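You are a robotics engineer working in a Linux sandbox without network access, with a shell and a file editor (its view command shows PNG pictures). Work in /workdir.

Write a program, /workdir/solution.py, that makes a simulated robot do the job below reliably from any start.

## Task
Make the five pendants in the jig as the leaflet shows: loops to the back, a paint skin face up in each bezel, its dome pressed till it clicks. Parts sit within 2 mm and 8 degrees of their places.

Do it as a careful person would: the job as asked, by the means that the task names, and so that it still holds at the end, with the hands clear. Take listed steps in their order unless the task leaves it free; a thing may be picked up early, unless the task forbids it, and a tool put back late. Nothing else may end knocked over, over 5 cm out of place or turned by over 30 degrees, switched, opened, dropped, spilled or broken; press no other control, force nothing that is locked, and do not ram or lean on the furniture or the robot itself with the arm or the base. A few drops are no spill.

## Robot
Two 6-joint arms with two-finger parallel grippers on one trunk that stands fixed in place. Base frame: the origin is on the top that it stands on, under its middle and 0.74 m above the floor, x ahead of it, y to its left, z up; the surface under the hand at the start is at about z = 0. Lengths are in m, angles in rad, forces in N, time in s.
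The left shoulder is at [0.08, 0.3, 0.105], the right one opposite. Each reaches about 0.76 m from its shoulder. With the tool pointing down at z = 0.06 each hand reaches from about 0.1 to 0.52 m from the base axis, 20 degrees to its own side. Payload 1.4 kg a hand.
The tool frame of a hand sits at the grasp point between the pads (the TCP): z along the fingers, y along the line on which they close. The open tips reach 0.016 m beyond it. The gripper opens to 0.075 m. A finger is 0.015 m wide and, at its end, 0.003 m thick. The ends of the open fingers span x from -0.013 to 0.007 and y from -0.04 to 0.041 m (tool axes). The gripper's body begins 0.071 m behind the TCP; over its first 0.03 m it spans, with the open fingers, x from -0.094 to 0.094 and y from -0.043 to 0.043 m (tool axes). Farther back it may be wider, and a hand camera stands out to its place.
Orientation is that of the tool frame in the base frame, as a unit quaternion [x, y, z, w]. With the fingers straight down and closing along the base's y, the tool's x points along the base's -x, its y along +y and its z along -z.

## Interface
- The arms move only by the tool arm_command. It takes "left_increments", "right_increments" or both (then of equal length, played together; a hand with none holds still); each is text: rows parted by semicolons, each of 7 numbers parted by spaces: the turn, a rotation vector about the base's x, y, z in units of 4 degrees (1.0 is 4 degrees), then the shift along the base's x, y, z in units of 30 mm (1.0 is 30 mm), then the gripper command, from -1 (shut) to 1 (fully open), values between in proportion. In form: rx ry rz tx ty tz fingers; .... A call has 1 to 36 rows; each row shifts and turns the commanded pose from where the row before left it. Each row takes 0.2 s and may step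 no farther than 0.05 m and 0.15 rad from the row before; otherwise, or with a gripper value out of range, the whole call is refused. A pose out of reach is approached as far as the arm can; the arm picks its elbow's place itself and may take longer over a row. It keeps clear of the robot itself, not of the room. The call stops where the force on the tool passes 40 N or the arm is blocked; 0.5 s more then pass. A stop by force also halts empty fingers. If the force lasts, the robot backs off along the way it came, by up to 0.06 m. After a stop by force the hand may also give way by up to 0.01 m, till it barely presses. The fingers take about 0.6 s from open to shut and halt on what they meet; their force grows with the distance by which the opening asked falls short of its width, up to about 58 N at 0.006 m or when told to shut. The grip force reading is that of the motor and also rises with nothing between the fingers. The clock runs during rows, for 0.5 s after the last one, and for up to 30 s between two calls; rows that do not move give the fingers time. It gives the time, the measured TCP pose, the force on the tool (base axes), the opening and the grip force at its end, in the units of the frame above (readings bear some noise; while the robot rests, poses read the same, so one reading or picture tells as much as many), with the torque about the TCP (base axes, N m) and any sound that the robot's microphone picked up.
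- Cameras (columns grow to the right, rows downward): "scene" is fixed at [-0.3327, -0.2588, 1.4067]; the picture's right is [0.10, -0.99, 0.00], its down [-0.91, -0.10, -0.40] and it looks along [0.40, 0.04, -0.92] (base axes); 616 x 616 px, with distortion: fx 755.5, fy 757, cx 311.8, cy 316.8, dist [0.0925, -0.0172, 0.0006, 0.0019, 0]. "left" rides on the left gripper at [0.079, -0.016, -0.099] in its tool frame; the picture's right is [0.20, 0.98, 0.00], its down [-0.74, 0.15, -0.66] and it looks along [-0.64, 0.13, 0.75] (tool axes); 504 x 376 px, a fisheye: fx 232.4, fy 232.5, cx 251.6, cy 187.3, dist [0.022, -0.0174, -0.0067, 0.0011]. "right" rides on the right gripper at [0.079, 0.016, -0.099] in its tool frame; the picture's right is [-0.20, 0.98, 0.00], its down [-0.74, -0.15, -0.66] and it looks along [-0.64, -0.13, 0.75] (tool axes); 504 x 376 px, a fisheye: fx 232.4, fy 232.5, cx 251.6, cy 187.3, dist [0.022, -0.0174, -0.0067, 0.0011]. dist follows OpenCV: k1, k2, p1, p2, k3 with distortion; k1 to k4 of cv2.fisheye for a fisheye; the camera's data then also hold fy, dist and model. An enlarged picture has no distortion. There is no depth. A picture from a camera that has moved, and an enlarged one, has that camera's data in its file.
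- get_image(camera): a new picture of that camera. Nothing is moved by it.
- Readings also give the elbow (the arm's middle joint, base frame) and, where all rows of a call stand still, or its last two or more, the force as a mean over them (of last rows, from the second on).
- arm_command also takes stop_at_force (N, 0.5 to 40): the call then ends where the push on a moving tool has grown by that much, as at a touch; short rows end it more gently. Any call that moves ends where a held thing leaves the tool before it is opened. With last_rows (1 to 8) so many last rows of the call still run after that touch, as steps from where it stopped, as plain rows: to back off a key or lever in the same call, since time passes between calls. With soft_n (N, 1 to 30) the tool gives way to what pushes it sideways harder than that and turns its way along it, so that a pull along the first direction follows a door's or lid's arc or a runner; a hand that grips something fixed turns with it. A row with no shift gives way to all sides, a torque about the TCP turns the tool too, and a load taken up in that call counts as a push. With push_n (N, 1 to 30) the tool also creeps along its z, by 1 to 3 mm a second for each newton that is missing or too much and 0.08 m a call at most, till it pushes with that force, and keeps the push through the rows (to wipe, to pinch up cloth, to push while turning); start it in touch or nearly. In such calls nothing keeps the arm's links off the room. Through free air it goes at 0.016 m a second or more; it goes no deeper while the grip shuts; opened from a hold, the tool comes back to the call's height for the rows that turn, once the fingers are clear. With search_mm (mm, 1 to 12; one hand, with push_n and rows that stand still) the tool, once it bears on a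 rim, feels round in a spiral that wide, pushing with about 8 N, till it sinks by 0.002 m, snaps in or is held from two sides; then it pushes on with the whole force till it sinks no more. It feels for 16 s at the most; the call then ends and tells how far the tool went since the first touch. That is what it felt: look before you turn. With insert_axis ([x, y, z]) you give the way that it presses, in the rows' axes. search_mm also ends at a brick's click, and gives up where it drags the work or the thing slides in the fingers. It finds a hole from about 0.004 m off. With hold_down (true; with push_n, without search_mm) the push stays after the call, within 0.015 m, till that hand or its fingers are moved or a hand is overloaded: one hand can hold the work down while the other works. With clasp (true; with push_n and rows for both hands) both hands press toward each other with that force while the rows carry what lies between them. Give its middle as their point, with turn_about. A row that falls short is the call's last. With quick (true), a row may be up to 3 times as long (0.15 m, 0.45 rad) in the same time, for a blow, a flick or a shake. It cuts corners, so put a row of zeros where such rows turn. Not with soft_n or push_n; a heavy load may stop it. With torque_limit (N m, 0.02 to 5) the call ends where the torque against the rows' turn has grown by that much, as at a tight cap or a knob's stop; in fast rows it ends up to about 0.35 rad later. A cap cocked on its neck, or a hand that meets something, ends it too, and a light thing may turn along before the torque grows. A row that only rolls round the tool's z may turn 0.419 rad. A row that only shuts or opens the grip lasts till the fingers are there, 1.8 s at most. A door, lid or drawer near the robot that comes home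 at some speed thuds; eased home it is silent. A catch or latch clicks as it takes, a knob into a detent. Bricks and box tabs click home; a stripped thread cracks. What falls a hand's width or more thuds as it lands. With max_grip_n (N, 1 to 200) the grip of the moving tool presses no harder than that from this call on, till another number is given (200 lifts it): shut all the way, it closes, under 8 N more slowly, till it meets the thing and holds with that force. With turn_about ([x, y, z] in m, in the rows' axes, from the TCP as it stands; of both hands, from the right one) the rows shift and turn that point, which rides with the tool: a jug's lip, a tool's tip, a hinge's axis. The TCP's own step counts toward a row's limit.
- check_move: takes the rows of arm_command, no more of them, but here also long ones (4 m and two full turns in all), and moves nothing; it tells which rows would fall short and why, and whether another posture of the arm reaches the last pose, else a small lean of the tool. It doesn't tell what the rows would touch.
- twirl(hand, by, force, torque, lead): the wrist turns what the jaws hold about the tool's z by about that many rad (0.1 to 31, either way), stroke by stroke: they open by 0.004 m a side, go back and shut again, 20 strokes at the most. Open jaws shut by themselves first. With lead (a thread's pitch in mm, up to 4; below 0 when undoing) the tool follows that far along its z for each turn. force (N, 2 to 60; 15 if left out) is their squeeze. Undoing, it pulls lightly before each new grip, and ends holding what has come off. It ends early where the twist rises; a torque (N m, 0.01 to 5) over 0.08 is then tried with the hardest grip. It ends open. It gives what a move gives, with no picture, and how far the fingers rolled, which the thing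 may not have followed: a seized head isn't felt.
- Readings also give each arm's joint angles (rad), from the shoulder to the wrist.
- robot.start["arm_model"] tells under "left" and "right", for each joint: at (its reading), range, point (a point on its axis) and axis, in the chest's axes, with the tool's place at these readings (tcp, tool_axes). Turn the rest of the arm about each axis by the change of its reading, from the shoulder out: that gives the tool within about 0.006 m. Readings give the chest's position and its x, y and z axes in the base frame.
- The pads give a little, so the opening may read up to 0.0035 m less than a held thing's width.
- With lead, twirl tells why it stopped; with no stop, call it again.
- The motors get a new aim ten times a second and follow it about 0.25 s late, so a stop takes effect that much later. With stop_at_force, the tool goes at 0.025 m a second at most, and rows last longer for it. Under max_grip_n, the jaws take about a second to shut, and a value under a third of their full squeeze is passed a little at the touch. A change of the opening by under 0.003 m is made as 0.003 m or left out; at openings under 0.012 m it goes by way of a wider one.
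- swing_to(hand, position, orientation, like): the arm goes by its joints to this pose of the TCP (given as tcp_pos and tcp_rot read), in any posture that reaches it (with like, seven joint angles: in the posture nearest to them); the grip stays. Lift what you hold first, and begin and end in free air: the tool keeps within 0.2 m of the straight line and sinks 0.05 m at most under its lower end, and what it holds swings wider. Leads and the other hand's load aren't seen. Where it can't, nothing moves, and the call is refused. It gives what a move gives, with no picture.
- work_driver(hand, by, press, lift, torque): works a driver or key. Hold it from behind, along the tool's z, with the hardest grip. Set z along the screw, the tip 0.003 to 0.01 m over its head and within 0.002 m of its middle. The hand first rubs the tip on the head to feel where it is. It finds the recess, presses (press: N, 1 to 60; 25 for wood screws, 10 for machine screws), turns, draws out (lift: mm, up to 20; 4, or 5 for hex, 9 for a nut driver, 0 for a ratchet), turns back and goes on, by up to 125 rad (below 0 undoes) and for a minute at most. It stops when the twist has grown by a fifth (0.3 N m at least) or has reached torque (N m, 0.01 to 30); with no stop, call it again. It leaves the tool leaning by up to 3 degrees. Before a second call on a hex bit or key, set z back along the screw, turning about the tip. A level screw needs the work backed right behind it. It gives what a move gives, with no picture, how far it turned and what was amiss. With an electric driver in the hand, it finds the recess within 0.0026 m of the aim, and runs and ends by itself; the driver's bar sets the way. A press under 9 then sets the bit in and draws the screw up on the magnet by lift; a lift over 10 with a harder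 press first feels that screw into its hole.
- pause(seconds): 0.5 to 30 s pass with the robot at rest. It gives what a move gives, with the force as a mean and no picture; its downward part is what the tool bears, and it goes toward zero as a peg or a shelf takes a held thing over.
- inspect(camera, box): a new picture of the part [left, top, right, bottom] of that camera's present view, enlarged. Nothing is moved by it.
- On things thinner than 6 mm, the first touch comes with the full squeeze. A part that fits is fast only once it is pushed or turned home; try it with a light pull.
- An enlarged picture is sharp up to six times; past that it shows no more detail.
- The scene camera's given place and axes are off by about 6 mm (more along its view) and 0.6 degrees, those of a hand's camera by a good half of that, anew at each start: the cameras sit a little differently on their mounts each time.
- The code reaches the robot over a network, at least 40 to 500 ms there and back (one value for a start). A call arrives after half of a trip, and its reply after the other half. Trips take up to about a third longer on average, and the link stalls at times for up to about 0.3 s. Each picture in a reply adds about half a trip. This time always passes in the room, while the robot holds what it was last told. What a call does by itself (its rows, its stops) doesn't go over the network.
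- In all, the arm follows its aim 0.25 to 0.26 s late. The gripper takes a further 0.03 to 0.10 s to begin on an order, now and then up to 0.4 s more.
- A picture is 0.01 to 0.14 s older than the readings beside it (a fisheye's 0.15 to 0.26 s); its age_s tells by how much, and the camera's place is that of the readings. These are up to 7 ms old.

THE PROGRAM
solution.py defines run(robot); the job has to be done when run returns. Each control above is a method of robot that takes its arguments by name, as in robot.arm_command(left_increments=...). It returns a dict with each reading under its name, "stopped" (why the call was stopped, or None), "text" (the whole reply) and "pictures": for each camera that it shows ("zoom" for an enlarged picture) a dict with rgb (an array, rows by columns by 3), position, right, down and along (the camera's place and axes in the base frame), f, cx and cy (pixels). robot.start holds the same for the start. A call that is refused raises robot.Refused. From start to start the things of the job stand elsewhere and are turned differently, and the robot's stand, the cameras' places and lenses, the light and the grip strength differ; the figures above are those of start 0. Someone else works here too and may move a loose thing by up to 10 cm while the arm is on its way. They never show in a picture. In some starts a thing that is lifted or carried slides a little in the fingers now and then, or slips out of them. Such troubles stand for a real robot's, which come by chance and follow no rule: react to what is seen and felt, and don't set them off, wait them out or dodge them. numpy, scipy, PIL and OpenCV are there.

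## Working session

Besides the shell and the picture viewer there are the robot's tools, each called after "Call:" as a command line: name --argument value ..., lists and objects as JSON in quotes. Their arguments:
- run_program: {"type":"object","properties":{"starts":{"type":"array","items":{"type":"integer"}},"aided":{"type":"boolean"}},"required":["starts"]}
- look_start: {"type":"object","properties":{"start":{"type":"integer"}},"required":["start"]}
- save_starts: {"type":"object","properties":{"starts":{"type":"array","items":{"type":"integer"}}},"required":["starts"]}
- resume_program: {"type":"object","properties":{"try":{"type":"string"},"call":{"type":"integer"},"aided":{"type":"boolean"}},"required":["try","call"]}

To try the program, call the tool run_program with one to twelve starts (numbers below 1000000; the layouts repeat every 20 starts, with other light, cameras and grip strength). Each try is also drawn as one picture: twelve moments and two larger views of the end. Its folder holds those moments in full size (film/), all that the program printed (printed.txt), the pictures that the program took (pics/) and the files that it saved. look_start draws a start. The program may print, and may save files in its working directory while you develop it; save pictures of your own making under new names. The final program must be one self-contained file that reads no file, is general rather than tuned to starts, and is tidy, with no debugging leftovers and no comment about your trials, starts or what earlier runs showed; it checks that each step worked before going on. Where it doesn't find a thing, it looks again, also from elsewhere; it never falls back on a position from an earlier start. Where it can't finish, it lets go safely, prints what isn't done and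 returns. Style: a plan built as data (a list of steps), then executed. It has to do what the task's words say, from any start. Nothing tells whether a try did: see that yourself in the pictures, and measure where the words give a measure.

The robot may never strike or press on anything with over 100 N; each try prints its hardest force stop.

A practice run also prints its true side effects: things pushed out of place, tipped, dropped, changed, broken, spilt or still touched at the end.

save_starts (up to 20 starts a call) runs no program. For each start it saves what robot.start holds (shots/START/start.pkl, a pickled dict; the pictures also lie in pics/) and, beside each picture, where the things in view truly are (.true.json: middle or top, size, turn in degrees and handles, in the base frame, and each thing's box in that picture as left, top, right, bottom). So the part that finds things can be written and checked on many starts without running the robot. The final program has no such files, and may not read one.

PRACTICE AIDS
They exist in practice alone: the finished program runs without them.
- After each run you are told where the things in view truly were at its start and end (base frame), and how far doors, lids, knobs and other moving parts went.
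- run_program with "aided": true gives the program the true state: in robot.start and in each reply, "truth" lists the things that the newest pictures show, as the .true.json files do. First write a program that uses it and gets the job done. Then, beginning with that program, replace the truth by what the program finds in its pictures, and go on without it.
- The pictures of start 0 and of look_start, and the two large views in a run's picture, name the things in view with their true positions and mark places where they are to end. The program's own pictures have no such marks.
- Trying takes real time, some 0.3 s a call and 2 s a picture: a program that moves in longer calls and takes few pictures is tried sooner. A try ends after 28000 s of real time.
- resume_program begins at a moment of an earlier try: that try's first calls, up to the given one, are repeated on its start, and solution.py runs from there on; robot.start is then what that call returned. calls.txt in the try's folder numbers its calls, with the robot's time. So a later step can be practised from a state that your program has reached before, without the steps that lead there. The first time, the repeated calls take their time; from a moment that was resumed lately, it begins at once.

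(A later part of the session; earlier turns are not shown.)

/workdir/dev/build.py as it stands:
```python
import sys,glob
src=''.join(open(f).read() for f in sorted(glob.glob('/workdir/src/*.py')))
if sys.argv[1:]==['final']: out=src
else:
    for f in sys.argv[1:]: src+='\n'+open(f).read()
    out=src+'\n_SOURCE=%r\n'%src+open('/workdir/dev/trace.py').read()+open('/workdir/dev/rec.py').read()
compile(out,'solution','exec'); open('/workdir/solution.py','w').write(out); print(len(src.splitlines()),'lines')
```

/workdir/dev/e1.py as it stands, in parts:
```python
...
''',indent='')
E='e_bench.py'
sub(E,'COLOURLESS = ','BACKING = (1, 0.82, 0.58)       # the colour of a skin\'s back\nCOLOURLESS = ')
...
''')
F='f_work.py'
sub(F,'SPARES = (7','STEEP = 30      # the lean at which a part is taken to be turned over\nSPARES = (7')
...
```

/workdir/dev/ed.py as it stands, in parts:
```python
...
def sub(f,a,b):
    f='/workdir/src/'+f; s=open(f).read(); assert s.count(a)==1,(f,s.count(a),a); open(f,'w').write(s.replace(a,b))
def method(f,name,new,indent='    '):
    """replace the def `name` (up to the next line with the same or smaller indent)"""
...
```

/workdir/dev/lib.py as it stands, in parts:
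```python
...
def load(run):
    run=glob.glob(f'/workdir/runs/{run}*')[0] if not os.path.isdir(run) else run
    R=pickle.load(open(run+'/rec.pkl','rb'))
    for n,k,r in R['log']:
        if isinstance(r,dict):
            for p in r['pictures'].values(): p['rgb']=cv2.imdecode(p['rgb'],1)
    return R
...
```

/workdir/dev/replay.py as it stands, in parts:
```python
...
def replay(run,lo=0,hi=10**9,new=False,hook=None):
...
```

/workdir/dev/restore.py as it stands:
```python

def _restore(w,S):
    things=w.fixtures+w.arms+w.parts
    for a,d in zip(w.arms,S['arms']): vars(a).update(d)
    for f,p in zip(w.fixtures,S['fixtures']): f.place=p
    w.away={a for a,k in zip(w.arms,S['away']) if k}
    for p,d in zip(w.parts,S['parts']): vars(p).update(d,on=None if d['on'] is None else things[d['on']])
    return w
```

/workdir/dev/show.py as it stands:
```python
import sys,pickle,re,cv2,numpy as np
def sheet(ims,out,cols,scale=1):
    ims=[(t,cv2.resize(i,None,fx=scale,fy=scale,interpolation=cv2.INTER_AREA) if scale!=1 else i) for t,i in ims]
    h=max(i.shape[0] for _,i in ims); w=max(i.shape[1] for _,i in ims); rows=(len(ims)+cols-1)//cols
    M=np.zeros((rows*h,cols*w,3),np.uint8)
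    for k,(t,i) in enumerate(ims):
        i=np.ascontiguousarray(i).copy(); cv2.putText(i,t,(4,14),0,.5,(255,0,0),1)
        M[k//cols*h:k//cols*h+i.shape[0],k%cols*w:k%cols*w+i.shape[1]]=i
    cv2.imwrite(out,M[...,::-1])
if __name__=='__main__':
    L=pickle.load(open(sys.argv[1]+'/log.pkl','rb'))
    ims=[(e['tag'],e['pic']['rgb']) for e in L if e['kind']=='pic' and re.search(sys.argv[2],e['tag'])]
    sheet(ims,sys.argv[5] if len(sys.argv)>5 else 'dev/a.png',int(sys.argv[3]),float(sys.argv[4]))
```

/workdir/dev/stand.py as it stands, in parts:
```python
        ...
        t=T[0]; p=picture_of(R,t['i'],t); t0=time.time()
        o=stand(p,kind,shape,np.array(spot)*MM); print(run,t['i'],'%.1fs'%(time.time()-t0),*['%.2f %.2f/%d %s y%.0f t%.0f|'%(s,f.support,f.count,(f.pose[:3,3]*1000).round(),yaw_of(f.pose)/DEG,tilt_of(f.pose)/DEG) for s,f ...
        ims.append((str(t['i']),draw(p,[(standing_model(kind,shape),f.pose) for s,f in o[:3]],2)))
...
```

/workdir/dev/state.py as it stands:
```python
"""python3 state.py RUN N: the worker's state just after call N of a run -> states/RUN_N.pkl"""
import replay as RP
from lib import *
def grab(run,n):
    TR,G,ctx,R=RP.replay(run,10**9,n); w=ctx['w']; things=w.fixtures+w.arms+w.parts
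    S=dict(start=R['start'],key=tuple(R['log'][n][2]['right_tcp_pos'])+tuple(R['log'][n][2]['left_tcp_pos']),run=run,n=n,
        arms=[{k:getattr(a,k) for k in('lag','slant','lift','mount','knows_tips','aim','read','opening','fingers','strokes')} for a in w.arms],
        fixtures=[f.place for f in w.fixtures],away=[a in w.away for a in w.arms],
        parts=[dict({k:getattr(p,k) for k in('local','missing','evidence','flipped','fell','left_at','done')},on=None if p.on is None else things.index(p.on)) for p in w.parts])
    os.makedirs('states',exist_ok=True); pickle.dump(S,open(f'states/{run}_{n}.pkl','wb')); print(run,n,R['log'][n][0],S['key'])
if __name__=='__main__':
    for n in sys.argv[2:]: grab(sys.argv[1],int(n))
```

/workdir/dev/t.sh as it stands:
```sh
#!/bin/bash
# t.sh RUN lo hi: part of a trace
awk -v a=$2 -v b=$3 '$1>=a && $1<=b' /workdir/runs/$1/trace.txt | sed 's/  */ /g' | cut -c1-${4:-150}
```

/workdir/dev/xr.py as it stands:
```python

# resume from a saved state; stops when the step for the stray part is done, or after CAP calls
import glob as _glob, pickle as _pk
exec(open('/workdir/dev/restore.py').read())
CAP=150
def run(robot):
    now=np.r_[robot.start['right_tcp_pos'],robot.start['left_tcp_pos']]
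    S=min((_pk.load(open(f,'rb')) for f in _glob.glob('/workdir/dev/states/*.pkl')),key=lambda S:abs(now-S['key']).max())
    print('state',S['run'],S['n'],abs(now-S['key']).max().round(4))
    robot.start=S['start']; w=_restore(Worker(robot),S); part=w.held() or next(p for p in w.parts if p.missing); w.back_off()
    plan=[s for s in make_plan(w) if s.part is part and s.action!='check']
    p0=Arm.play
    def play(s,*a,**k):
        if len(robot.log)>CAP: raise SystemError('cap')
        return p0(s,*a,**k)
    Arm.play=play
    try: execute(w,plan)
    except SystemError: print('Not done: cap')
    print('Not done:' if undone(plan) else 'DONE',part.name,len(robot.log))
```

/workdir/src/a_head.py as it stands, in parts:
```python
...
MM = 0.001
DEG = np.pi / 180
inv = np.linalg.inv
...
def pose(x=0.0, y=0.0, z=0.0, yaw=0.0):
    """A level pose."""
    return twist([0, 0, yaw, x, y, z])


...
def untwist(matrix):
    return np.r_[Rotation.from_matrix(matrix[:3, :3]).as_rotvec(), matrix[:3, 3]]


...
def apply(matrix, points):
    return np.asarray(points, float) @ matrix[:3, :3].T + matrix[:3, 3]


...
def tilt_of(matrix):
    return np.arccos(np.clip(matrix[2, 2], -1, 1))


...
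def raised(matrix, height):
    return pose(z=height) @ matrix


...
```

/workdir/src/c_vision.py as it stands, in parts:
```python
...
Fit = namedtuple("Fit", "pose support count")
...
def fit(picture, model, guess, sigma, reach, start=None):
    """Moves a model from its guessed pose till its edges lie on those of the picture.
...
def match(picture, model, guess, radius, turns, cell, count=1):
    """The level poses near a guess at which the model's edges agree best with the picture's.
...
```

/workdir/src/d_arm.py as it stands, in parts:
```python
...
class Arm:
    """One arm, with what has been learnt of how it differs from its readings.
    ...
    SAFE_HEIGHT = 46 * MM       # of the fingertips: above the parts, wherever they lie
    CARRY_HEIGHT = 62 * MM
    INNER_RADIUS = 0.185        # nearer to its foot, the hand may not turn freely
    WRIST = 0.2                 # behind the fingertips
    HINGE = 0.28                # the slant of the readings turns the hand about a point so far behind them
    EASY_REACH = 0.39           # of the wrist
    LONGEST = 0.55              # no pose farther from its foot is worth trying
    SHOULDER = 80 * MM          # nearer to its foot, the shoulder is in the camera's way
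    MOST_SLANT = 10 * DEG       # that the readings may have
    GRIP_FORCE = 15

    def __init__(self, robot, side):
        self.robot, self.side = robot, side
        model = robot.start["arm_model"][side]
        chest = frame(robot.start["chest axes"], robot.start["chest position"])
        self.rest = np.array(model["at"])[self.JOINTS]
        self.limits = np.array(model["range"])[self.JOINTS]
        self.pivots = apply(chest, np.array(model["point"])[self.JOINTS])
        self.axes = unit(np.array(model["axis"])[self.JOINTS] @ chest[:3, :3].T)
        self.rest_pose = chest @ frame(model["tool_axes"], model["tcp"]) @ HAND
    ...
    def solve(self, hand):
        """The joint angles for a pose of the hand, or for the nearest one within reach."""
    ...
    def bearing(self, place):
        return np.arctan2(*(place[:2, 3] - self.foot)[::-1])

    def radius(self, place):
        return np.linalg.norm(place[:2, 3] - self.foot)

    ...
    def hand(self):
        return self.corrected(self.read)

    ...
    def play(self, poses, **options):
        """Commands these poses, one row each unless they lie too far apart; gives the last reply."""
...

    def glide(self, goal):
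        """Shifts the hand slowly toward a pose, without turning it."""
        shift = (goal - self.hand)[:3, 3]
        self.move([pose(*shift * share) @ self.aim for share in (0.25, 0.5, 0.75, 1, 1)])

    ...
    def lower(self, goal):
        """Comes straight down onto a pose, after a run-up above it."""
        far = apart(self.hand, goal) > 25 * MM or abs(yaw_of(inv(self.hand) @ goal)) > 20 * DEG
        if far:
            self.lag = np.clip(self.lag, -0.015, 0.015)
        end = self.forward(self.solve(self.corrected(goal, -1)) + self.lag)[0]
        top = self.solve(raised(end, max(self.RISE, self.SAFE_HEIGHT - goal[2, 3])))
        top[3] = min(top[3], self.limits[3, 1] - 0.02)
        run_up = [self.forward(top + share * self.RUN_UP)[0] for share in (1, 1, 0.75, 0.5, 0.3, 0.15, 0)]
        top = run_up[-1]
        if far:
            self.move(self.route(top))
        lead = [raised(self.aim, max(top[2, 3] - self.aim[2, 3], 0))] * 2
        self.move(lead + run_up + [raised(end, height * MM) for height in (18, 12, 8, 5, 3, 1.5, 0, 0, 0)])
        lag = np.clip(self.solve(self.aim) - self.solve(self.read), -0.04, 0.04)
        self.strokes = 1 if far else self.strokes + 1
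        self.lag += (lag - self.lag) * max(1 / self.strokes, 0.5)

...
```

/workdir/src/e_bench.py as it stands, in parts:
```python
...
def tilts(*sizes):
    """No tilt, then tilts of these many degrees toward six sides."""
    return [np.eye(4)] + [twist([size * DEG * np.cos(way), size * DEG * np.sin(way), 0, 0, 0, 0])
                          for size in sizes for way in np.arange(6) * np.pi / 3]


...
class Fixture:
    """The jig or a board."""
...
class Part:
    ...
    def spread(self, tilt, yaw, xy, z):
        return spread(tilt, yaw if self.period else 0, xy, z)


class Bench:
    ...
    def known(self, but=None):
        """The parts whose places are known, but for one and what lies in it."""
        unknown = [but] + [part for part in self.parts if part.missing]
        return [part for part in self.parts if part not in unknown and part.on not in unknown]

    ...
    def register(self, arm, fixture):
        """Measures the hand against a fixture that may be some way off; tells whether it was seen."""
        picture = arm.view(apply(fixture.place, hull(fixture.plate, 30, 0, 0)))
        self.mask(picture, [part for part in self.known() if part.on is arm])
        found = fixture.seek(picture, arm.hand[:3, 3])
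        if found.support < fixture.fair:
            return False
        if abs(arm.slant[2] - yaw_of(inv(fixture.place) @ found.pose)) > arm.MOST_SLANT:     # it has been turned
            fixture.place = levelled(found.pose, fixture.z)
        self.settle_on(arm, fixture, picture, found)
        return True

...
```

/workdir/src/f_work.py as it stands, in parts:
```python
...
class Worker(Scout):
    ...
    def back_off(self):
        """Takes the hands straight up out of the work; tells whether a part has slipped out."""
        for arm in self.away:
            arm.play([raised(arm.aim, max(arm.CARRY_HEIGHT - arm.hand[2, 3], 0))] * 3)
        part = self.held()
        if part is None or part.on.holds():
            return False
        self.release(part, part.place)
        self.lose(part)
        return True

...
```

View /workdir/dev/a.png

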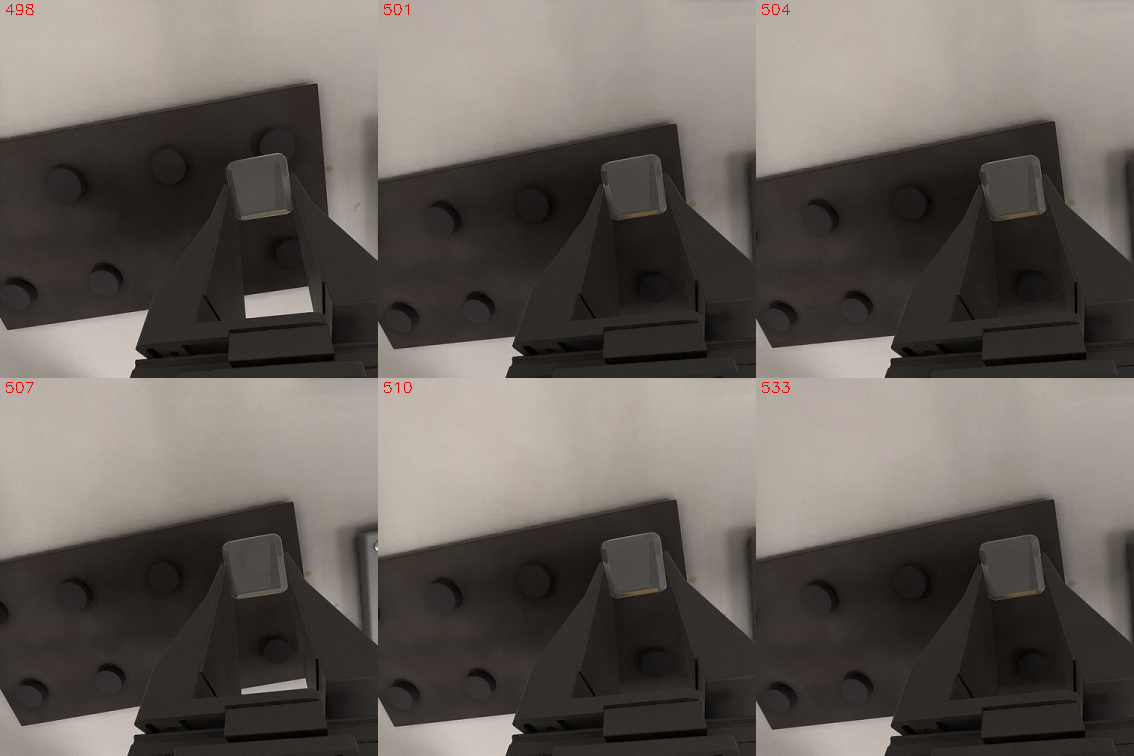

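```bash
cd /workdir/dev && cat > q6.py <<'E'
import replay as RP
from lib import *
import sys
for run in sys.argv[1:]:
    log=[]
    def hook(G,rob):
        B=G['Bench']; s=B.settle_on
        def settle(self,arm,fixture,picture,found):
            l0,s0=arm.lift,arm.slant.copy()
            s(self,arm,fixture,picture,found)
            log.append((run,rob.i-1,arm.side,fixture.name,sys._getframe(1).f_code.co_name,found.support,found.count,arm.lift,*arm.slant,l0,*s0,arm.radius(arm.hand)))
        B.settle_on=settle
    try: RP.replay(run,10**9,700,hook=hook)
    except Exception as e: print(run,e)
    pickle.dump(log,open(f'/tmp/lift_{run}.pkl','wb'))
E
export OMP_NUM_THREADS=1; R=($(ls ../runs | grep -E '^05[23]_' | grep -v start83)); (python3 q6.py ${R[@]:0:10} >/tmp/q6a.txt 2>&1 &) ; (python3 q6.py ${R[@]:10} >/tmp/q6b.txt 2>&1 &); ./t.sh 053_start117 1072 1104 130 | grep -v 'locate\|sq-bezel\|ro-bezel'; grep -h 'fit BOARD.*register' ../runs/0{42,44,52,53}_*/trace.txt | awk '{split($4,a,"/"); print a[1]}' | sort | uniq -c | tr '\n' ' '
```

```text
1072 fit JIG 0.92/130 [ 0.1 -0.0 -0.0 | -0.08 0.07 0.04] view_nest
1072 -> True [ 0.0 0.0 -1.5 | 0.27 -0.12 0.00]
1072 choose clear round dome right turn 0 lean 0 spare 7.0 tips 4.0 cost 0.0 spin 0 seat
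1072 == approach clear round dome 
1074 lower r [ 151.4 -478.6 46. ] [ -7.5 -2.3 0.2 | 5.83 -36.45 -5.24] lag [ 39 -2 -40 -13 -40 39]
1075 fit BOARD 1.00/102 x1 [ -1.5 -2.8 -0.1 | -7.03 -0.91 -3.86] register
1077 == pick clear round dome 
1079 lower r [ 152.7 -469.7 30.6] [ -5.8 -1.0 0.1 | -2.73 -26.56 -7.09] lag [ 36 -6 -40 -25 -40 31]
1080 within [ -5.6 -1.1 0.0 | -4.15 -25.22 -7.80] False
1082 lower r [ 151.4 -471.1 31.2] [ -5.3 -1.2 0.0 | -1.73 -25.73 -6.44] lag [ 39 -4 -40 -22 -40 36]
1083 within [ -5.0 -1.2 0.0 | -1.59 -25.70 -6.75] False
1085 lower r [ 151.4 -471. 31.4] [ -5.5 -0.9 0.2 | -2.17 -26.12 -6.94] lag [ 39 -6 -40 -25 -40 37]
1086 within [ -5.1 -1.0 0.1 | -2.18 -25.73 -7.28] False
1088 lower r [ 151. -471. 31.5] [ -5.5 -1.4 -0.1 | -1.90 -25.72 -7.57] lag [ 35 -5 -40 -17 -40 29]
1089 within [ -5.2 -1.4 -0.1 | -2.11 -25.63 -7.35] False
1091 lower r [ 151. -471.2 31.2] [ -5.3 -1.3 0.0 | -1.95 -25.96 -6.79] lag [ 39 -1 -40 -21 -40 35]
1092 within [ -5.1 -1.2 0.0 | -1.87 -26.19 -7.11] False
1094 lower r [ 151.2 -471.1 31.4] [ -5.8 -1.2 0.0 | -1.76 -25.24 -8.32] lag [ 32 -8 -40 -18 -40 27]
1095 within [ -5.6 -1.2 0.0 | -1.68 -25.20 -8.34] False
1097 lower r [ 151.2 -471. 31.4] [ -5.4 -1.5 -0.0 | -1.33 -25.47 -7.05] lag [ 36 -6 -40 -18 -40 31]
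1098 within [ -5.3 -1.5 -0.0 | -1.33 -25.51 -7.12] False
1100 lower r [ 151.3 -471. 31.4] [ -5.6 -1.2 -0.0 | -2.79 -25.70 -7.27] lag [ 32 -5 -40 -22 -40 27]
1101 within [ -5.5 -1.3 -0.0 | -2.99 -25.16 -7.48] False
1103 lower r [ 150.8 -471.2 31.5] [ -5.3 -1.2 0.1 | -2.31 -25.59 -7.91] lag [ 37 -3 -40 -18 -40 34]
1104 within [ -5.3 -1.1 0.1 | -2.09 -25.53 -7.74] False
1104 PRINT To seat the clear round dome: the right hand does not settle where it should.
      1 0.59       1 0.79       1 0.81       1 0.82       1 0.85       1 0.86       2 0.87       2 0.88       2 0.89       4 0.90       5 0.91       9 0.92       7 0.93      14 0.94      30 0.95      24 0.96      38 0.97      38 0.98      69 0.99     565 1.00 
```

```bash
cd /workdir/dev && ./t.sh 053_start117 914 1067 130 | grep  'lower\|PRINT\|play\|==' | cut -c1-112 | awk 'NR%1==0' | head -60
```

```text
914 == approach clear square dome 
916 lower r [ 153. -401.8 46. ] [ -4.7 1.3 0.1 | 18.09 -14.80 -11.25] lag [ 40 -40 -40 -29 -13 40]
919 == pick clear square dome 
921 lower r [ 157.2 -401.1 28.8] [ -5.2 1.0 0.2 | 18.17 -17.08 -10.14] lag [ 40 -40 -40 -40 -13 40]
924 lower r [ 156.3 -402.8 29. ] [ -5.4 1.1 0.1 | 17.88 -17.42 -10.39] lag [ 40 -40 -40 -40 -12 40]
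927 lower r [ 156.1 -403.9 28.9] [ -5.8 1.4 0.2 | 17.41 -18.10 -10.80] lag [ 40 -40 -40 -40 -7 40]
930 lower r [ 154.6 -403.9 28.6] [ -4.6 1.2 0.1 | 23.26 -10.70 -2.78] lag [ 40 -40 -25 -40 -4 40]
933 lower r [ 156.2 -401.6 29.9] [ -4.6 0.8 0.3 | 24.20 -10.73 -4.26] lag [ 40 -40 -31 -40 -6 40]
936 lower r [ 156.1 -399.8 30.4] [ -4.5 1.4 0.2 | 22.70 -10.64 -4.62] lag [ 40 -40 -35 -40 0 40]
938 lower r [ 155.1 -398.9 31. ] [ -0.9 2.0 0.1 | 15.36 0.93 -2.68] lag [ 40 -40 -37 -37 6 40]
940 lower r [ 154.5 -398.2 31.6] [ -0.9 1.5 0.3 | 16.49 1.37 -2.31] lag [ 40 -40 -39 -36 8 40]
942 lower r [ 155. -398. 31.4] [ -0.7 1.5 0.1 | 16.80 1.46 -1.86] lag [ 40 -40 -39 -35 10 40]
943 PRINT To seat the clear square dome: the right hand does not settle where it should.
958 == approach clear square dome 
960 lower r [ 154.5 -398. 46. ] [ -7.6 -0.5 -0.5 | -2.38 -32.25 -21.28] lag [ 34 -17 -40 -6 -40 9]
963 == pick clear square dome 
965 lower r [ 149.9 -407.4 30.4] [ -5.2 -0.2 -0.1 | -3.63 -22.90 -16.38] lag [ 33 -33 -40 -11 -40 8]
968 lower r [ 149.6 -407.2 30.1] [ -4.9 -0.6 -0.4 | -3.02 -22.37 -16.63] lag [ 32 -29 -40 -10 -40 4]
971 lower r [ 149.6 -407.4 30.2] [ -4.9 -0.5 -0.3 | -3.62 -22.45 -17.28] lag [ 31 -29 -40 -8 -40 0]
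974 lower r [ 149.4 -407.3 30. ] [ -5.3 -0.4 0.3 | -2.64 -23.69 -17.10] lag [ 35 -32 -40 -10 -40 9]
977 lower r [ 149.7 -407.2 30.3] [ -4.9 -0.2 -0.3 | -4.04 -22.78 -16.49] lag [ 33 -27 -40 -12 -40 8]
980 lower r [ 149.5 -407.6 30. ] [ -5.0 -0.3 -0.2 | -3.14 -22.03 -16.72] lag [ 33 -33 -40 -12 -40 7]
983 lower r [ 149.5 -407.4 30.3] [ -4.8 -0.5 -0.1 | -3.03 -22.06 -17.15] lag [ 33 -28 -40 -8 -40 8]
986 lower r [ 150. -407.3 30.3] [ -5.3 -0.4 -0.1 | -3.53 -23.85 -17.46] lag [ 33 -31 -40 -10 -40 8]
989 lower r [ 149.9 -407.4 30.2] [ -5.0 -0.4 -0.2 | -3.17 -22.59 -16.77] lag [ 33 -30 -40 -10 -40 7]
990 PRINT To seat the clear square dome: the right hand does not settle where it should.
1011 == approach clear square dome 
1013 lower r [ 149.7 -407.4 46. ] [ -7.0 -0.1 -0.6 | -2.50 -27.05 -26.10] lag [ 38 -27 -40 9 -40 0]
1035 == approach clear square dome 
1037 lower r [ 152.2 -409. 46. ] [ -5.9 0.1 0.2 | -5.89 -24.55 -19.99] lag [ 30 -25 -40 3 -40 -6]
1040 == pick clear square dome 
1042 lower r [ 151.8 -409.8 28.9] [ -5.7 0.2 0.5 | -4.34 -22.80 -19.85] lag [ 35 -40 -40 1 -40 -4]
1045 lower r [ 151.7 -409.4 29.7] [ -5.5 0.0 0.4 | -4.74 -22.69 -20.02] lag [ 31 -34 -40 3 -39 -4]
1048 lower r [ 151.4 -409.3 29.9] [ -5.4 0.1 0.4 | -4.88 -22.94 -19.70] lag [ 33 -32 -40 3 -37 -4]
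1051 lower r [ 151.3 -409.4 29.8] [ -5.5 -0.0 0.3 | -4.58 -23.23 -19.92] lag [ 32 -33 -40 4 -40 -6]
1054 lower r [ 151.5 -409.5 29.6] [ -5.3 0.3 0.4 | -4.47 -23.34 -19.40] lag [ 36 -30 -40 3 -37 -1]
1057 lower r [ 151.6 -409.5 30.1] [ -5.4 0.2 0.2 | -4.30 -23.46 -19.45] lag [ 37 -32 -40 1 -38 -1]
1060 lower r [ 151.5 -409.5 29.7] [ -5.4 -0.0 0.0 | -4.30 -23.28 -19.85] lag [ 35 -33 -40 2 -40 -5]
1063 lower r [ 151.3 -409.6 29.7] [ -5.4 0.2 0.4 | -4.43 -23.70 -20.27] lag [ 37 -32 -40 3 -38 -1]
1066 lower r [ 151.5 -409.7 29.8] [ -5.3 0.1 0.1 | -4.14 -24.31 -19.50] lag [ 39 -27 -40 2 -39 0]
1067 PRINT To seat the clear square dome: the right hand does not settle where it should.
```

```bash
cd /workdir/dev && ./t.sh 053_start117 700 916 230 | grep  'PRINT\|play' | cut -c1-230; ./t.sh 053_start117 836 914 130 | grep  'lower\|==' | cut -c1-112 | head -24
```

```text
709 play {'max_grip_n': 15} w 0.0 F [0.1, -0.1, 0.5] z 42.4 
727 play {} w 0.0 F [4.3, 1.8, 13.2] z 20.5 right hand out of reach, approached as far as the arm can: row 1 (row 1: the arm would meet the robot's body; short by 0.004 m and 0.0 rad)
727 PRINT To seat the clear oval dome: the right arm was halted: out of reach.
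759 play {'max_grip_n': 15} w 0.0 F [0.7, 1.5, 0.0] z 32.0 
782 PRINT To seat the clear oval dome: the right hand does not settle where it should.
816 PRINT To seat the clear oval dome: the right hand does not settle where it should.
838 == approach clear square dome 
840 lower r [ 149.1 -419.1 46. ] [ -7.1 -2.3 0.1 | 9.41 -32.68 -6.06] lag [ 40 -18 -40 -36 -40 40]
914 == approach clear square dome 
```

```bash
cd /workdir/dev && while pgrep -f q6.py >/dev/null; do sleep 5; done; cat /tmp/q6a.txt /tmp/q6b.txt | sort | uniq -c; cat > q7.py <<'E'
import pickle,glob,numpy as np
np.set_printoptions(precision=1,suppress=True,linewidth=200)
L=[l for f in sorted(glob.glob('/tmp/lift_*.pkl')) for l in pickle.load(open(f,'rb'))]
for run in sorted({l[0] for l in L}):
    A=np.array([l[5:] for l in L if l[0]==run and not(run.endswith('117') and l[1]>502)])
    lift=A[:,2]*1e3; sl=np.linalg.norm(A[:,3:5],axis=1)*57.3
    print(run,len(A),'lift',np.percentile(lift,[0,50,100]),'tilt',np.percentile(sl,[0,50,100]),'yaw',np.percentile(A[:,5]*57.3,[0,100]),'step lift',np.abs(A[:,2]-A[:,6]).max().round(4)*1e3,'step tilt',(np.linalg.norm(A[:,3:5]-A[:,7:9],axis=1).max()*57.3).round(1))
for l in L:
    if l[0].endswith('117') and 495<l[1]<560: print(l[1],l[2],l[3],round(l[5],2),round(l[7]*1e3,1),np.array(l[8:11])*57.3)
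E
python3 q7.py
```

```text
      2 END log ended
052_start80 115 lift [-4.2 -1.4  1. ] tilt [2.4 5.7 6. ] yaw [-4.5  1.7] step lift 3.9 step tilt 5.1
052_start82 109 lift [-6.1 -0.1  0.5] tilt [0.4 1.1 2.8] yaw [-3.5 -1.9] step lift 6.5 step tilt 2.4
052_start85 129 lift [-4.1 -0.2  0.3] tilt [1.7 2.3 2.8] yaw [-0.2  0.9] step lift 3.4 step tilt 2.5
052_start90 116 lift [-8.8 -0.5  0.5] tilt [0.1 1.  3.2] yaw [-0.4  4.1] step lift 8.9 step tilt 2.7
052_start95 118 lift [-12.5  -3.4   0.8] tilt [2.3 5.2 6.8] yaw [-0.1  2.4] step lift 9.799999999999999 step tilt 4.3
052_start97 113 lift [-4.8 -1.1  1.6] tilt [2.9 4.  6.2] yaw [-6.   3.2] step lift 5.8 step tilt 5.2
052_start98 124 lift [-8.8 -3.8 -0.7] tilt [0.5 2.4 5.8] yaw [-3.8  2.4] step lift 7.3 step tilt 3.5
053_start101 102 lift [-8.7  0.4  1.4] tilt [3.  3.8 5.1] yaw [0.2 1.6] step lift 9.1 step tilt 4.3
053_start102 111 lift [-6.7 -0.2  0.5] tilt [0.3 1.1 2.1] yaw [-2.7 -2.2] step lift 6.8999999999999995 step tilt 2.4
053_start103 130 lift [-4.  -2.  -0.5] tilt [0.4 2.  2.8] yaw [-0.4  1.9] step lift 2.7 step tilt 2.6
053_start104 111 lift [-9.6 -1.1 -0.1] tilt [1.5 2.9 4.4] yaw [-2.4 -1.5] step lift 8.5 step tilt 4.0
053_start106 99 lift [-6.  -0.5  0.2] tilt [0.1 0.5 1.3] yaw [0.4 0.9] step lift 5.5 step tilt 1.2
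053_start107 110 lift [-5.3 -0.2  0.4] tilt [1.  1.9 3. ] yaw [-0.5  0.4] step lift 5.0 step tilt 2.4
053_start108 105 lift [-9.  -0.1  0.4] tilt [1.2 1.8 3.5] yaw [-0.5  0. ] step lift 9.299999999999999 step tilt 2.8
053_start109 105 lift [-5.8 -0.3  3.2] tilt [3.7 4.6 5.4] yaw [5.7 6.1] step lift 6.8999999999999995 step tilt 5.0
053_start111 105 lift [-9.6 -0.6  0.4] tilt [0.1 1.8 3.3] yaw [-0.1  5.5] step lift 9.2 step tilt 3.2
053_start112 114 lift [-6.  -1.9  2.4] tilt [1.5 5.1 5.7] yaw [-0.1  2.9] step lift 4.6 step tilt 4.5
053_start113 98 lift [-6.9 -1.5 -0.4] tilt [0.2 0.7 4.5] yaw [-3.9  3.7] step lift 5.6 step tilt 4.5
053_start117 74 lift [-5.5 -2.1  1.2] tilt [2.3 4.3 6.8] yaw [-5.9  3.5] step lift 6.1000000000000005 step tilt 5.1
498 right board 0.99 -2.6 [ 1.7 -1.5  3. ]
501 right board 1.0 -2.0 [ 1.7 -1.4  3.1]
504 right board 0.86 -19.6 [ 4.1 -5.   3.5]
507 right board 1.0 -3.9 [ 2.2 -1.7  2.9]
510 right board 0.89 13.2 [-1.   2.5  2.6]
513 right board 0.92 28.9 [-3.6  4.4  2.8]
516 right board 0.91 45.2 [-4.3  4.4  2.8]
526 right board 0.98 -1.4 [ 1.7 -1.4  3.3]
530 right board 1.0 -1.9 [ 1.7 -1.5  3.1]
533 right board 0.87 13.6 [-1.   2.5  2.6]
536 right board 0.94 32.5 [-4.1  5.4  2.6]
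539 right board 0.92 33.4 [-2.9  2.4  2.9]
554 left jig 0.84 -2.8 [ 2.3 -3.5 -5.3]
555 left jig 0.9 -2.7 [ 2.4 -3.4 -5.3]
557 left jig 0.83 -3.5 [ 2.7 -3.3 -5.2]
```

```bash
cd /workdir/dev && cat > e.py <<'E'
from ed import *
sub('d_arm.py','''    MOST_SLANT = 10 * DEG       # that the readings may have
''','''    MOST_SLANT = 10 * DEG       # that the readings may have
    LIFTS = (-22 * MM, 10 * MM)     # how much higher the hand may be than it reads
    MOST_LAG = 0.04             # of a joint behind its command, in free air
''')
method('d_arm.py','learn','''    def errors(self, seen, known):
        """The slant and the lift of the readings, as a thing shows them whose turn and height are known."""
        truly = known @ inv(seen) @ self.hand
        slant = apply(pose(yaw=-self.bearing(self.read)), untwist(truly @ inv(self.read))[:3])
        return slant, truly[2, 3] - self.read[2, 3] - self.HINGE * (self.read[2, 2] - truly[2, 2])

    def believes(self, seen, known):
        slant, lift = self.errors(seen, known)
        return np.linalg.norm(slant[:2]) < self.MOST_SLANT and self.LIFTS[0] < lift < self.LIFTS[1]

    def learn(self, seen, known):
        """Corrects the readings by such a thing; gives the correction."""
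        before = self.hand
        self.slant, self.lift = self.errors(seen, known)
        return self.hand @ inv(before)
''')
sub('d_arm.py','self.solve(self.read), -0.04, 0.04)','self.solve(self.read), -self.MOST_LAG, self.MOST_LAG)')
sub('d_arm.py','''    def glide(self, goal):''','''    def withdraw(self):
        """Goes straight up to carrying height; where a halt has left the command astray, it is reckoned afresh."""
        for _ in range(3):
            self.play([raised(self.aim, max(self.CARRY_HEIGHT - self.hand[2, 3], 0))] * 3)
            if np.abs(self.solve(self.aim) - self.solve(self.read)).max() < self.MOST_LAG:
                return
            self.aim, self.lag = self.read, np.zeros(6)

    def glide(self, goal):''')
sub('f_work.py','''            arm.play([raised(arm.aim, max(arm.CARRY_HEIGHT - arm.hand[2, 3], 0))] * 3)
''','''            arm.withdraw()
''')
method('e_bench.py','seek','''    def seek(self, picture, arm):
        """The likeliest fit in the picture of a hand that may be some way off, higher and tilted, too."""
        def vetted(found):
            return found if found.count > 40 and arm.believes(found.pose, self.place) else Fit(self.place, 0.0, 0)

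        def merit(found):
            return found.support - (0 if found.support > self.sure else tilt_of(found.pose) / (100 * DEG))

        camera, pivot = picture.camera, arm.hand[:3, 3]
        best = vetted(fit(picture, self.model, self.place, spread(1, 2, 3, 2), 3 * MM))
        for height, tilt in product((0, 12 * MM, -12 * MM), tilts(3, 6)):
            if best.support > self.sure:
                break
            error = pose(*pivot) @ raised(tilt, height) @ pose(*-pivot)
            picture.camera = error @ camera
            (_, start), = match(picture, self.model, self.place, 0.055, np.arange(-10, 11, 2) * DEG, self.detail)
            found = fit(picture, self.model, self.place, spread(3, 6, 30, 8), 3.6 * self.detail, start)
            found = vetted(found._replace(pose=inv(error) @ found.pose))
            if merit(found) > merit(best) + 0.02:
                best = found
        picture.camera = camera
        return best
''')
sub('e_bench.py','fixture.seek(picture, arm.hand[:3, 3])','fixture.seek(picture, arm)')
E
python3 e.py; python3 lint.py | grep -v "'x'\|'y'"; grep -n "seek" trace.py x*.py | head; cat > q8.py <<'E'
# compare old and new seek on the recorded pictures (old source drives the replay)
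import replay as RP
from lib import *
import lib,sys,copy,time
np.set_printoptions(precision=1,suppress=True,linewidth=200)
for run in sys.argv[2:]:
    out=[]
    def hook(G,rob):
        B=G['Bench']; F=G['Fixture']; s=F.seek; reg=B.register; cur={}
        def register(self,arm,fixture): cur['arm']=arm; return reg(self,arm,fixture)
        B.register=register
        def seek(self,picture,pivot):
            arm=cur['arm']; old=s(self,picture,pivot)
            a=object.__new__(lib.Arm); a.__dict__.update(arm.__dict__)
            new=lib.Fixture.seek(self,picture,a)
            h=arm.hand; d=untwist(inv(inv(old.pose)@h)@(inv(new.pose)@h))
            out.append((rob.i-1,self.name,old.support,new.support,np.r_[d[:3]*57.3,d[3:]*1e3]))
            return old
        F.seek=seek
    RP.replay(run,10**9,int(sys.argv[1]),hook=hook)
    D=np.array([o[4] for o in out]); print(run,len(out),'median',np.median(np.abs(D),0))
    for o in out:
        if np.abs(o[4][:3]).max()>0.7 or np.abs(o[4][3:]).max()>1.5 or o[3]<o[2]-0.03: print('  ',o[0],o[1],'%.2f %.2f'%o[2:4],o[4])
E
export OMP_NUM_THREADS=1; python3 q8.py 545 053_start117 052_start95 > /tmp/a.txt 2>&1 & python3 q8.py 600 052_start97 053_start103 053_start109 > /tmp/b.txt 2>&1; wait; cat /tmp/a.txt /tmp/b.txt
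```

```text
unused top []
unused local edges ['eye']
undefined set()
triple blanks 0
trace.py:21:        if who not in ('sightings','<genexpr>','notice_fixture','measure','seek','find_standing'): say('   fit',mname(m),'%.2f/%d'%(f.support,f.count),six(inv(guess)@f.pose),who)
trace.py:44:    F=G['Fixture']; k0=F.seek
trace.py:45:    def seek(s,*a):
trace.py:47:    F.seek=seek
END log ended
053_start117 50 median [0. 0. 0. 0. 0. 0.]
   504 board 0.86 0.99 [ 0.2  4.1  1.4  3.4 -7.6 14.6]
   510 board 0.89 1.00 [  0.   -4.8  -1.8  -4.3   4.4 -18.4]
   513 board 0.92 0.88 [  0.3 -11.1  -4.4  -3.9  17.8 -45.1]
   516 board 0.91 0.00 [  0.6  -0.3  -0.3  15.6   7.6 -16. ]
   520 board 0.82 0.00 [-0.  -1.2 -0.4 -7.7 -2.1  1.3]
   533 board 0.87 1.00 [ -0.2  -4.5  -1.6  -3.8   3.7 -16.9]
   536 board 0.94 0.91 [  0.1 -12.1  -4.8  -4.4  19.1 -48.1]
   539 board 0.92 0.00 [ 0.9  2.9  1.2 17.3  1.8 -4.6]
END log ended
052_start95 45 median [0. 0. 0. 0. 0. 0.]
END log ended
052_start97 46 median [0. 0. 0. 0. 0. 0.]
053_start103 53 median [0. 0. 0. 0. 0. 0.]
053_start109 36 median [0. 0. 0. 0. 0. 0.]
```

```bash
cd /workdir/dev && cp -r ../src ../keep/054 && cat xr.py && OMP_NUM_THREADS=1 python3 state.py 053_start117 727 && cd .. && python3 dev/build.py dev/xr.py
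```

```text
# resume from a saved state; stops when the step for the stray part is done, or after CAP calls
import glob as _glob, pickle as _pk
exec(open('/workdir/dev/restore.py').read())
CAP=150
def run(robot):
    now=np.r_[robot.start['right_tcp_pos'],robot.start['left_tcp_pos']]
    S=min((_pk.load(open(f,'rb')) for f in _glob.glob('/workdir/dev/states/*.pkl')),key=lambda S:abs(now-S['key']).max())
    print('state',S['run'],S['n'],abs(now-S['key']).max().round(4))
    robot.start=S['start']; w=_restore(Worker(robot),S); part=w.held() or next(p for p in w.parts if p.missing); w.back_off()
    plan=[s for s in make_plan(w) if s.part is part and s.action!='check']
    p0=Arm.play
    def play(s,*a,**k):
        if len(robot.log)>CAP: raise SystemError('cap')
        return p0(s,*a,**k)
    Arm.play=play
    try: execute(w,plan)
    except SystemError: print('Not done: cap')
    print('Not done:' if undone(plan) else 'DONE',part.name,len(robot.log))
END log ended
053_start117 727 arm_command (0.2253, -0.3822, 0.0359, 0.282, 0.3029, 0.1389)
2124 lines
```

```bash
cd /workdir && sed -i "s/part=w.held() or next(p for p in w.parts if p.missing); w.back_off()/part=w.held() or next((p for p in w.parts if p.missing),None) or next(p for p in w.parts if p.left_at is not None and not p.done and p.name=='clear oval dome' or p.name=='clear oval dome'); w.back_off()/" dev/xr.py && python3 dev/build.py dev/xr.py
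```

```text
2124 lines
```

Call:
resume_program --try "053_start117" --call 728

```text
start 117: the program ran to its end; ended at 1275 s after 78 calls; force stops 0; side effects: none; picture: runs/054_start117/film.png
truly, at the start (base frame, m): round bezel middle [0.26, 0.088, 0.02], turned -81.0 degrees; round paint skin middle [0.231, -0.274, 0.016], turned -101.0 degrees; oval bezel middle [0.259, 0.297, 0.02], turned -95.0 degrees; oval paint skin middle [0.329, 0.228, 0.016], turned -94.0 degrees; round bezel middle [0.335, 0.089, 0.02], turned -85.0 degrees; round paint skin middle [0.329, 0.298, 0.016], turned -89.0 degrees; square bezel middle [0.26, 0.158, 0.02], turned -82.0 degrees; square paint skin middle [0.229, -0.344, 0.016], turned -86.0 degrees; square bezel middle [0.259, 0.227, 0.02], turned -101.0 degrees; square paint skin middle [0.33, 0.158, 0.016], turned -79.0 degrees; oval glass dome middle [0.228, -0.414, 0.021], turned -95.0 degrees; round glass dome middle [0.152, -0.482, 0.021], turned -91.0 degrees; square glass dome middle [0.157, -0.272, 0.021], turned -87.0 degrees; square glass dome middle [0.154, -0.412, 0.021], turned -83.0 degrees; leaflet middle [0.517, -0.176, 0.133], turned -95.0 degrees; bezel board middle [0.292, 0.193, 0.008], turned -89.0 degrees
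truly, at the end (base frame, m): round bezel middle [0.235, -0.016, 0.021], turned -90.0 degrees; round paint skin middle [0.231, -0.015, 0.019], turned -101.0 degrees; oval bezel middle [0.234, -0.08, 0.021], turned -89.0 degrees; oval paint skin middle [0.23, -0.08, 0.019], turned 94.0 degrees; round bezel middle [0.235, -0.144, 0.021], turned -89.0 degrees; round paint skin middle [0.231, -0.144, 0.019], turned -44.0 degrees; square bezel middle [0.297, -0.046, 0.021], turned -90.0 degrees; square paint skin middle [0.293, -0.045, 0.019], turned -91.0 degrees; square bezel middle [0.297, -0.114, 0.021], turned -92.0 degrees; square paint skin middle [0.293, -0.115, 0.019], turned 176.0 degrees; round glass dome middle [0.23, -0.144, 0.027], turned -38.0 degrees; oval glass dome middle [0.23, -0.08, 0.027], turned -89.0 degrees; round glass dome middle [0.151, -0.483, 0.021], turned -91.0 degrees; square glass dome middle [0.222, -0.588, 0.006], turned -149.0 degrees; square glass dome middle [0.153, -0.413, 0.021], turned -83.0 degrees; bezel board middle [0.295, 0.194, 0.008], turned -89.0 degrees
state 053_start117 727 0.0004
DONE clear oval dome 78
```

```bash
cd /workdir && python3 dev/build.py
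```

```text
2104 lines
```

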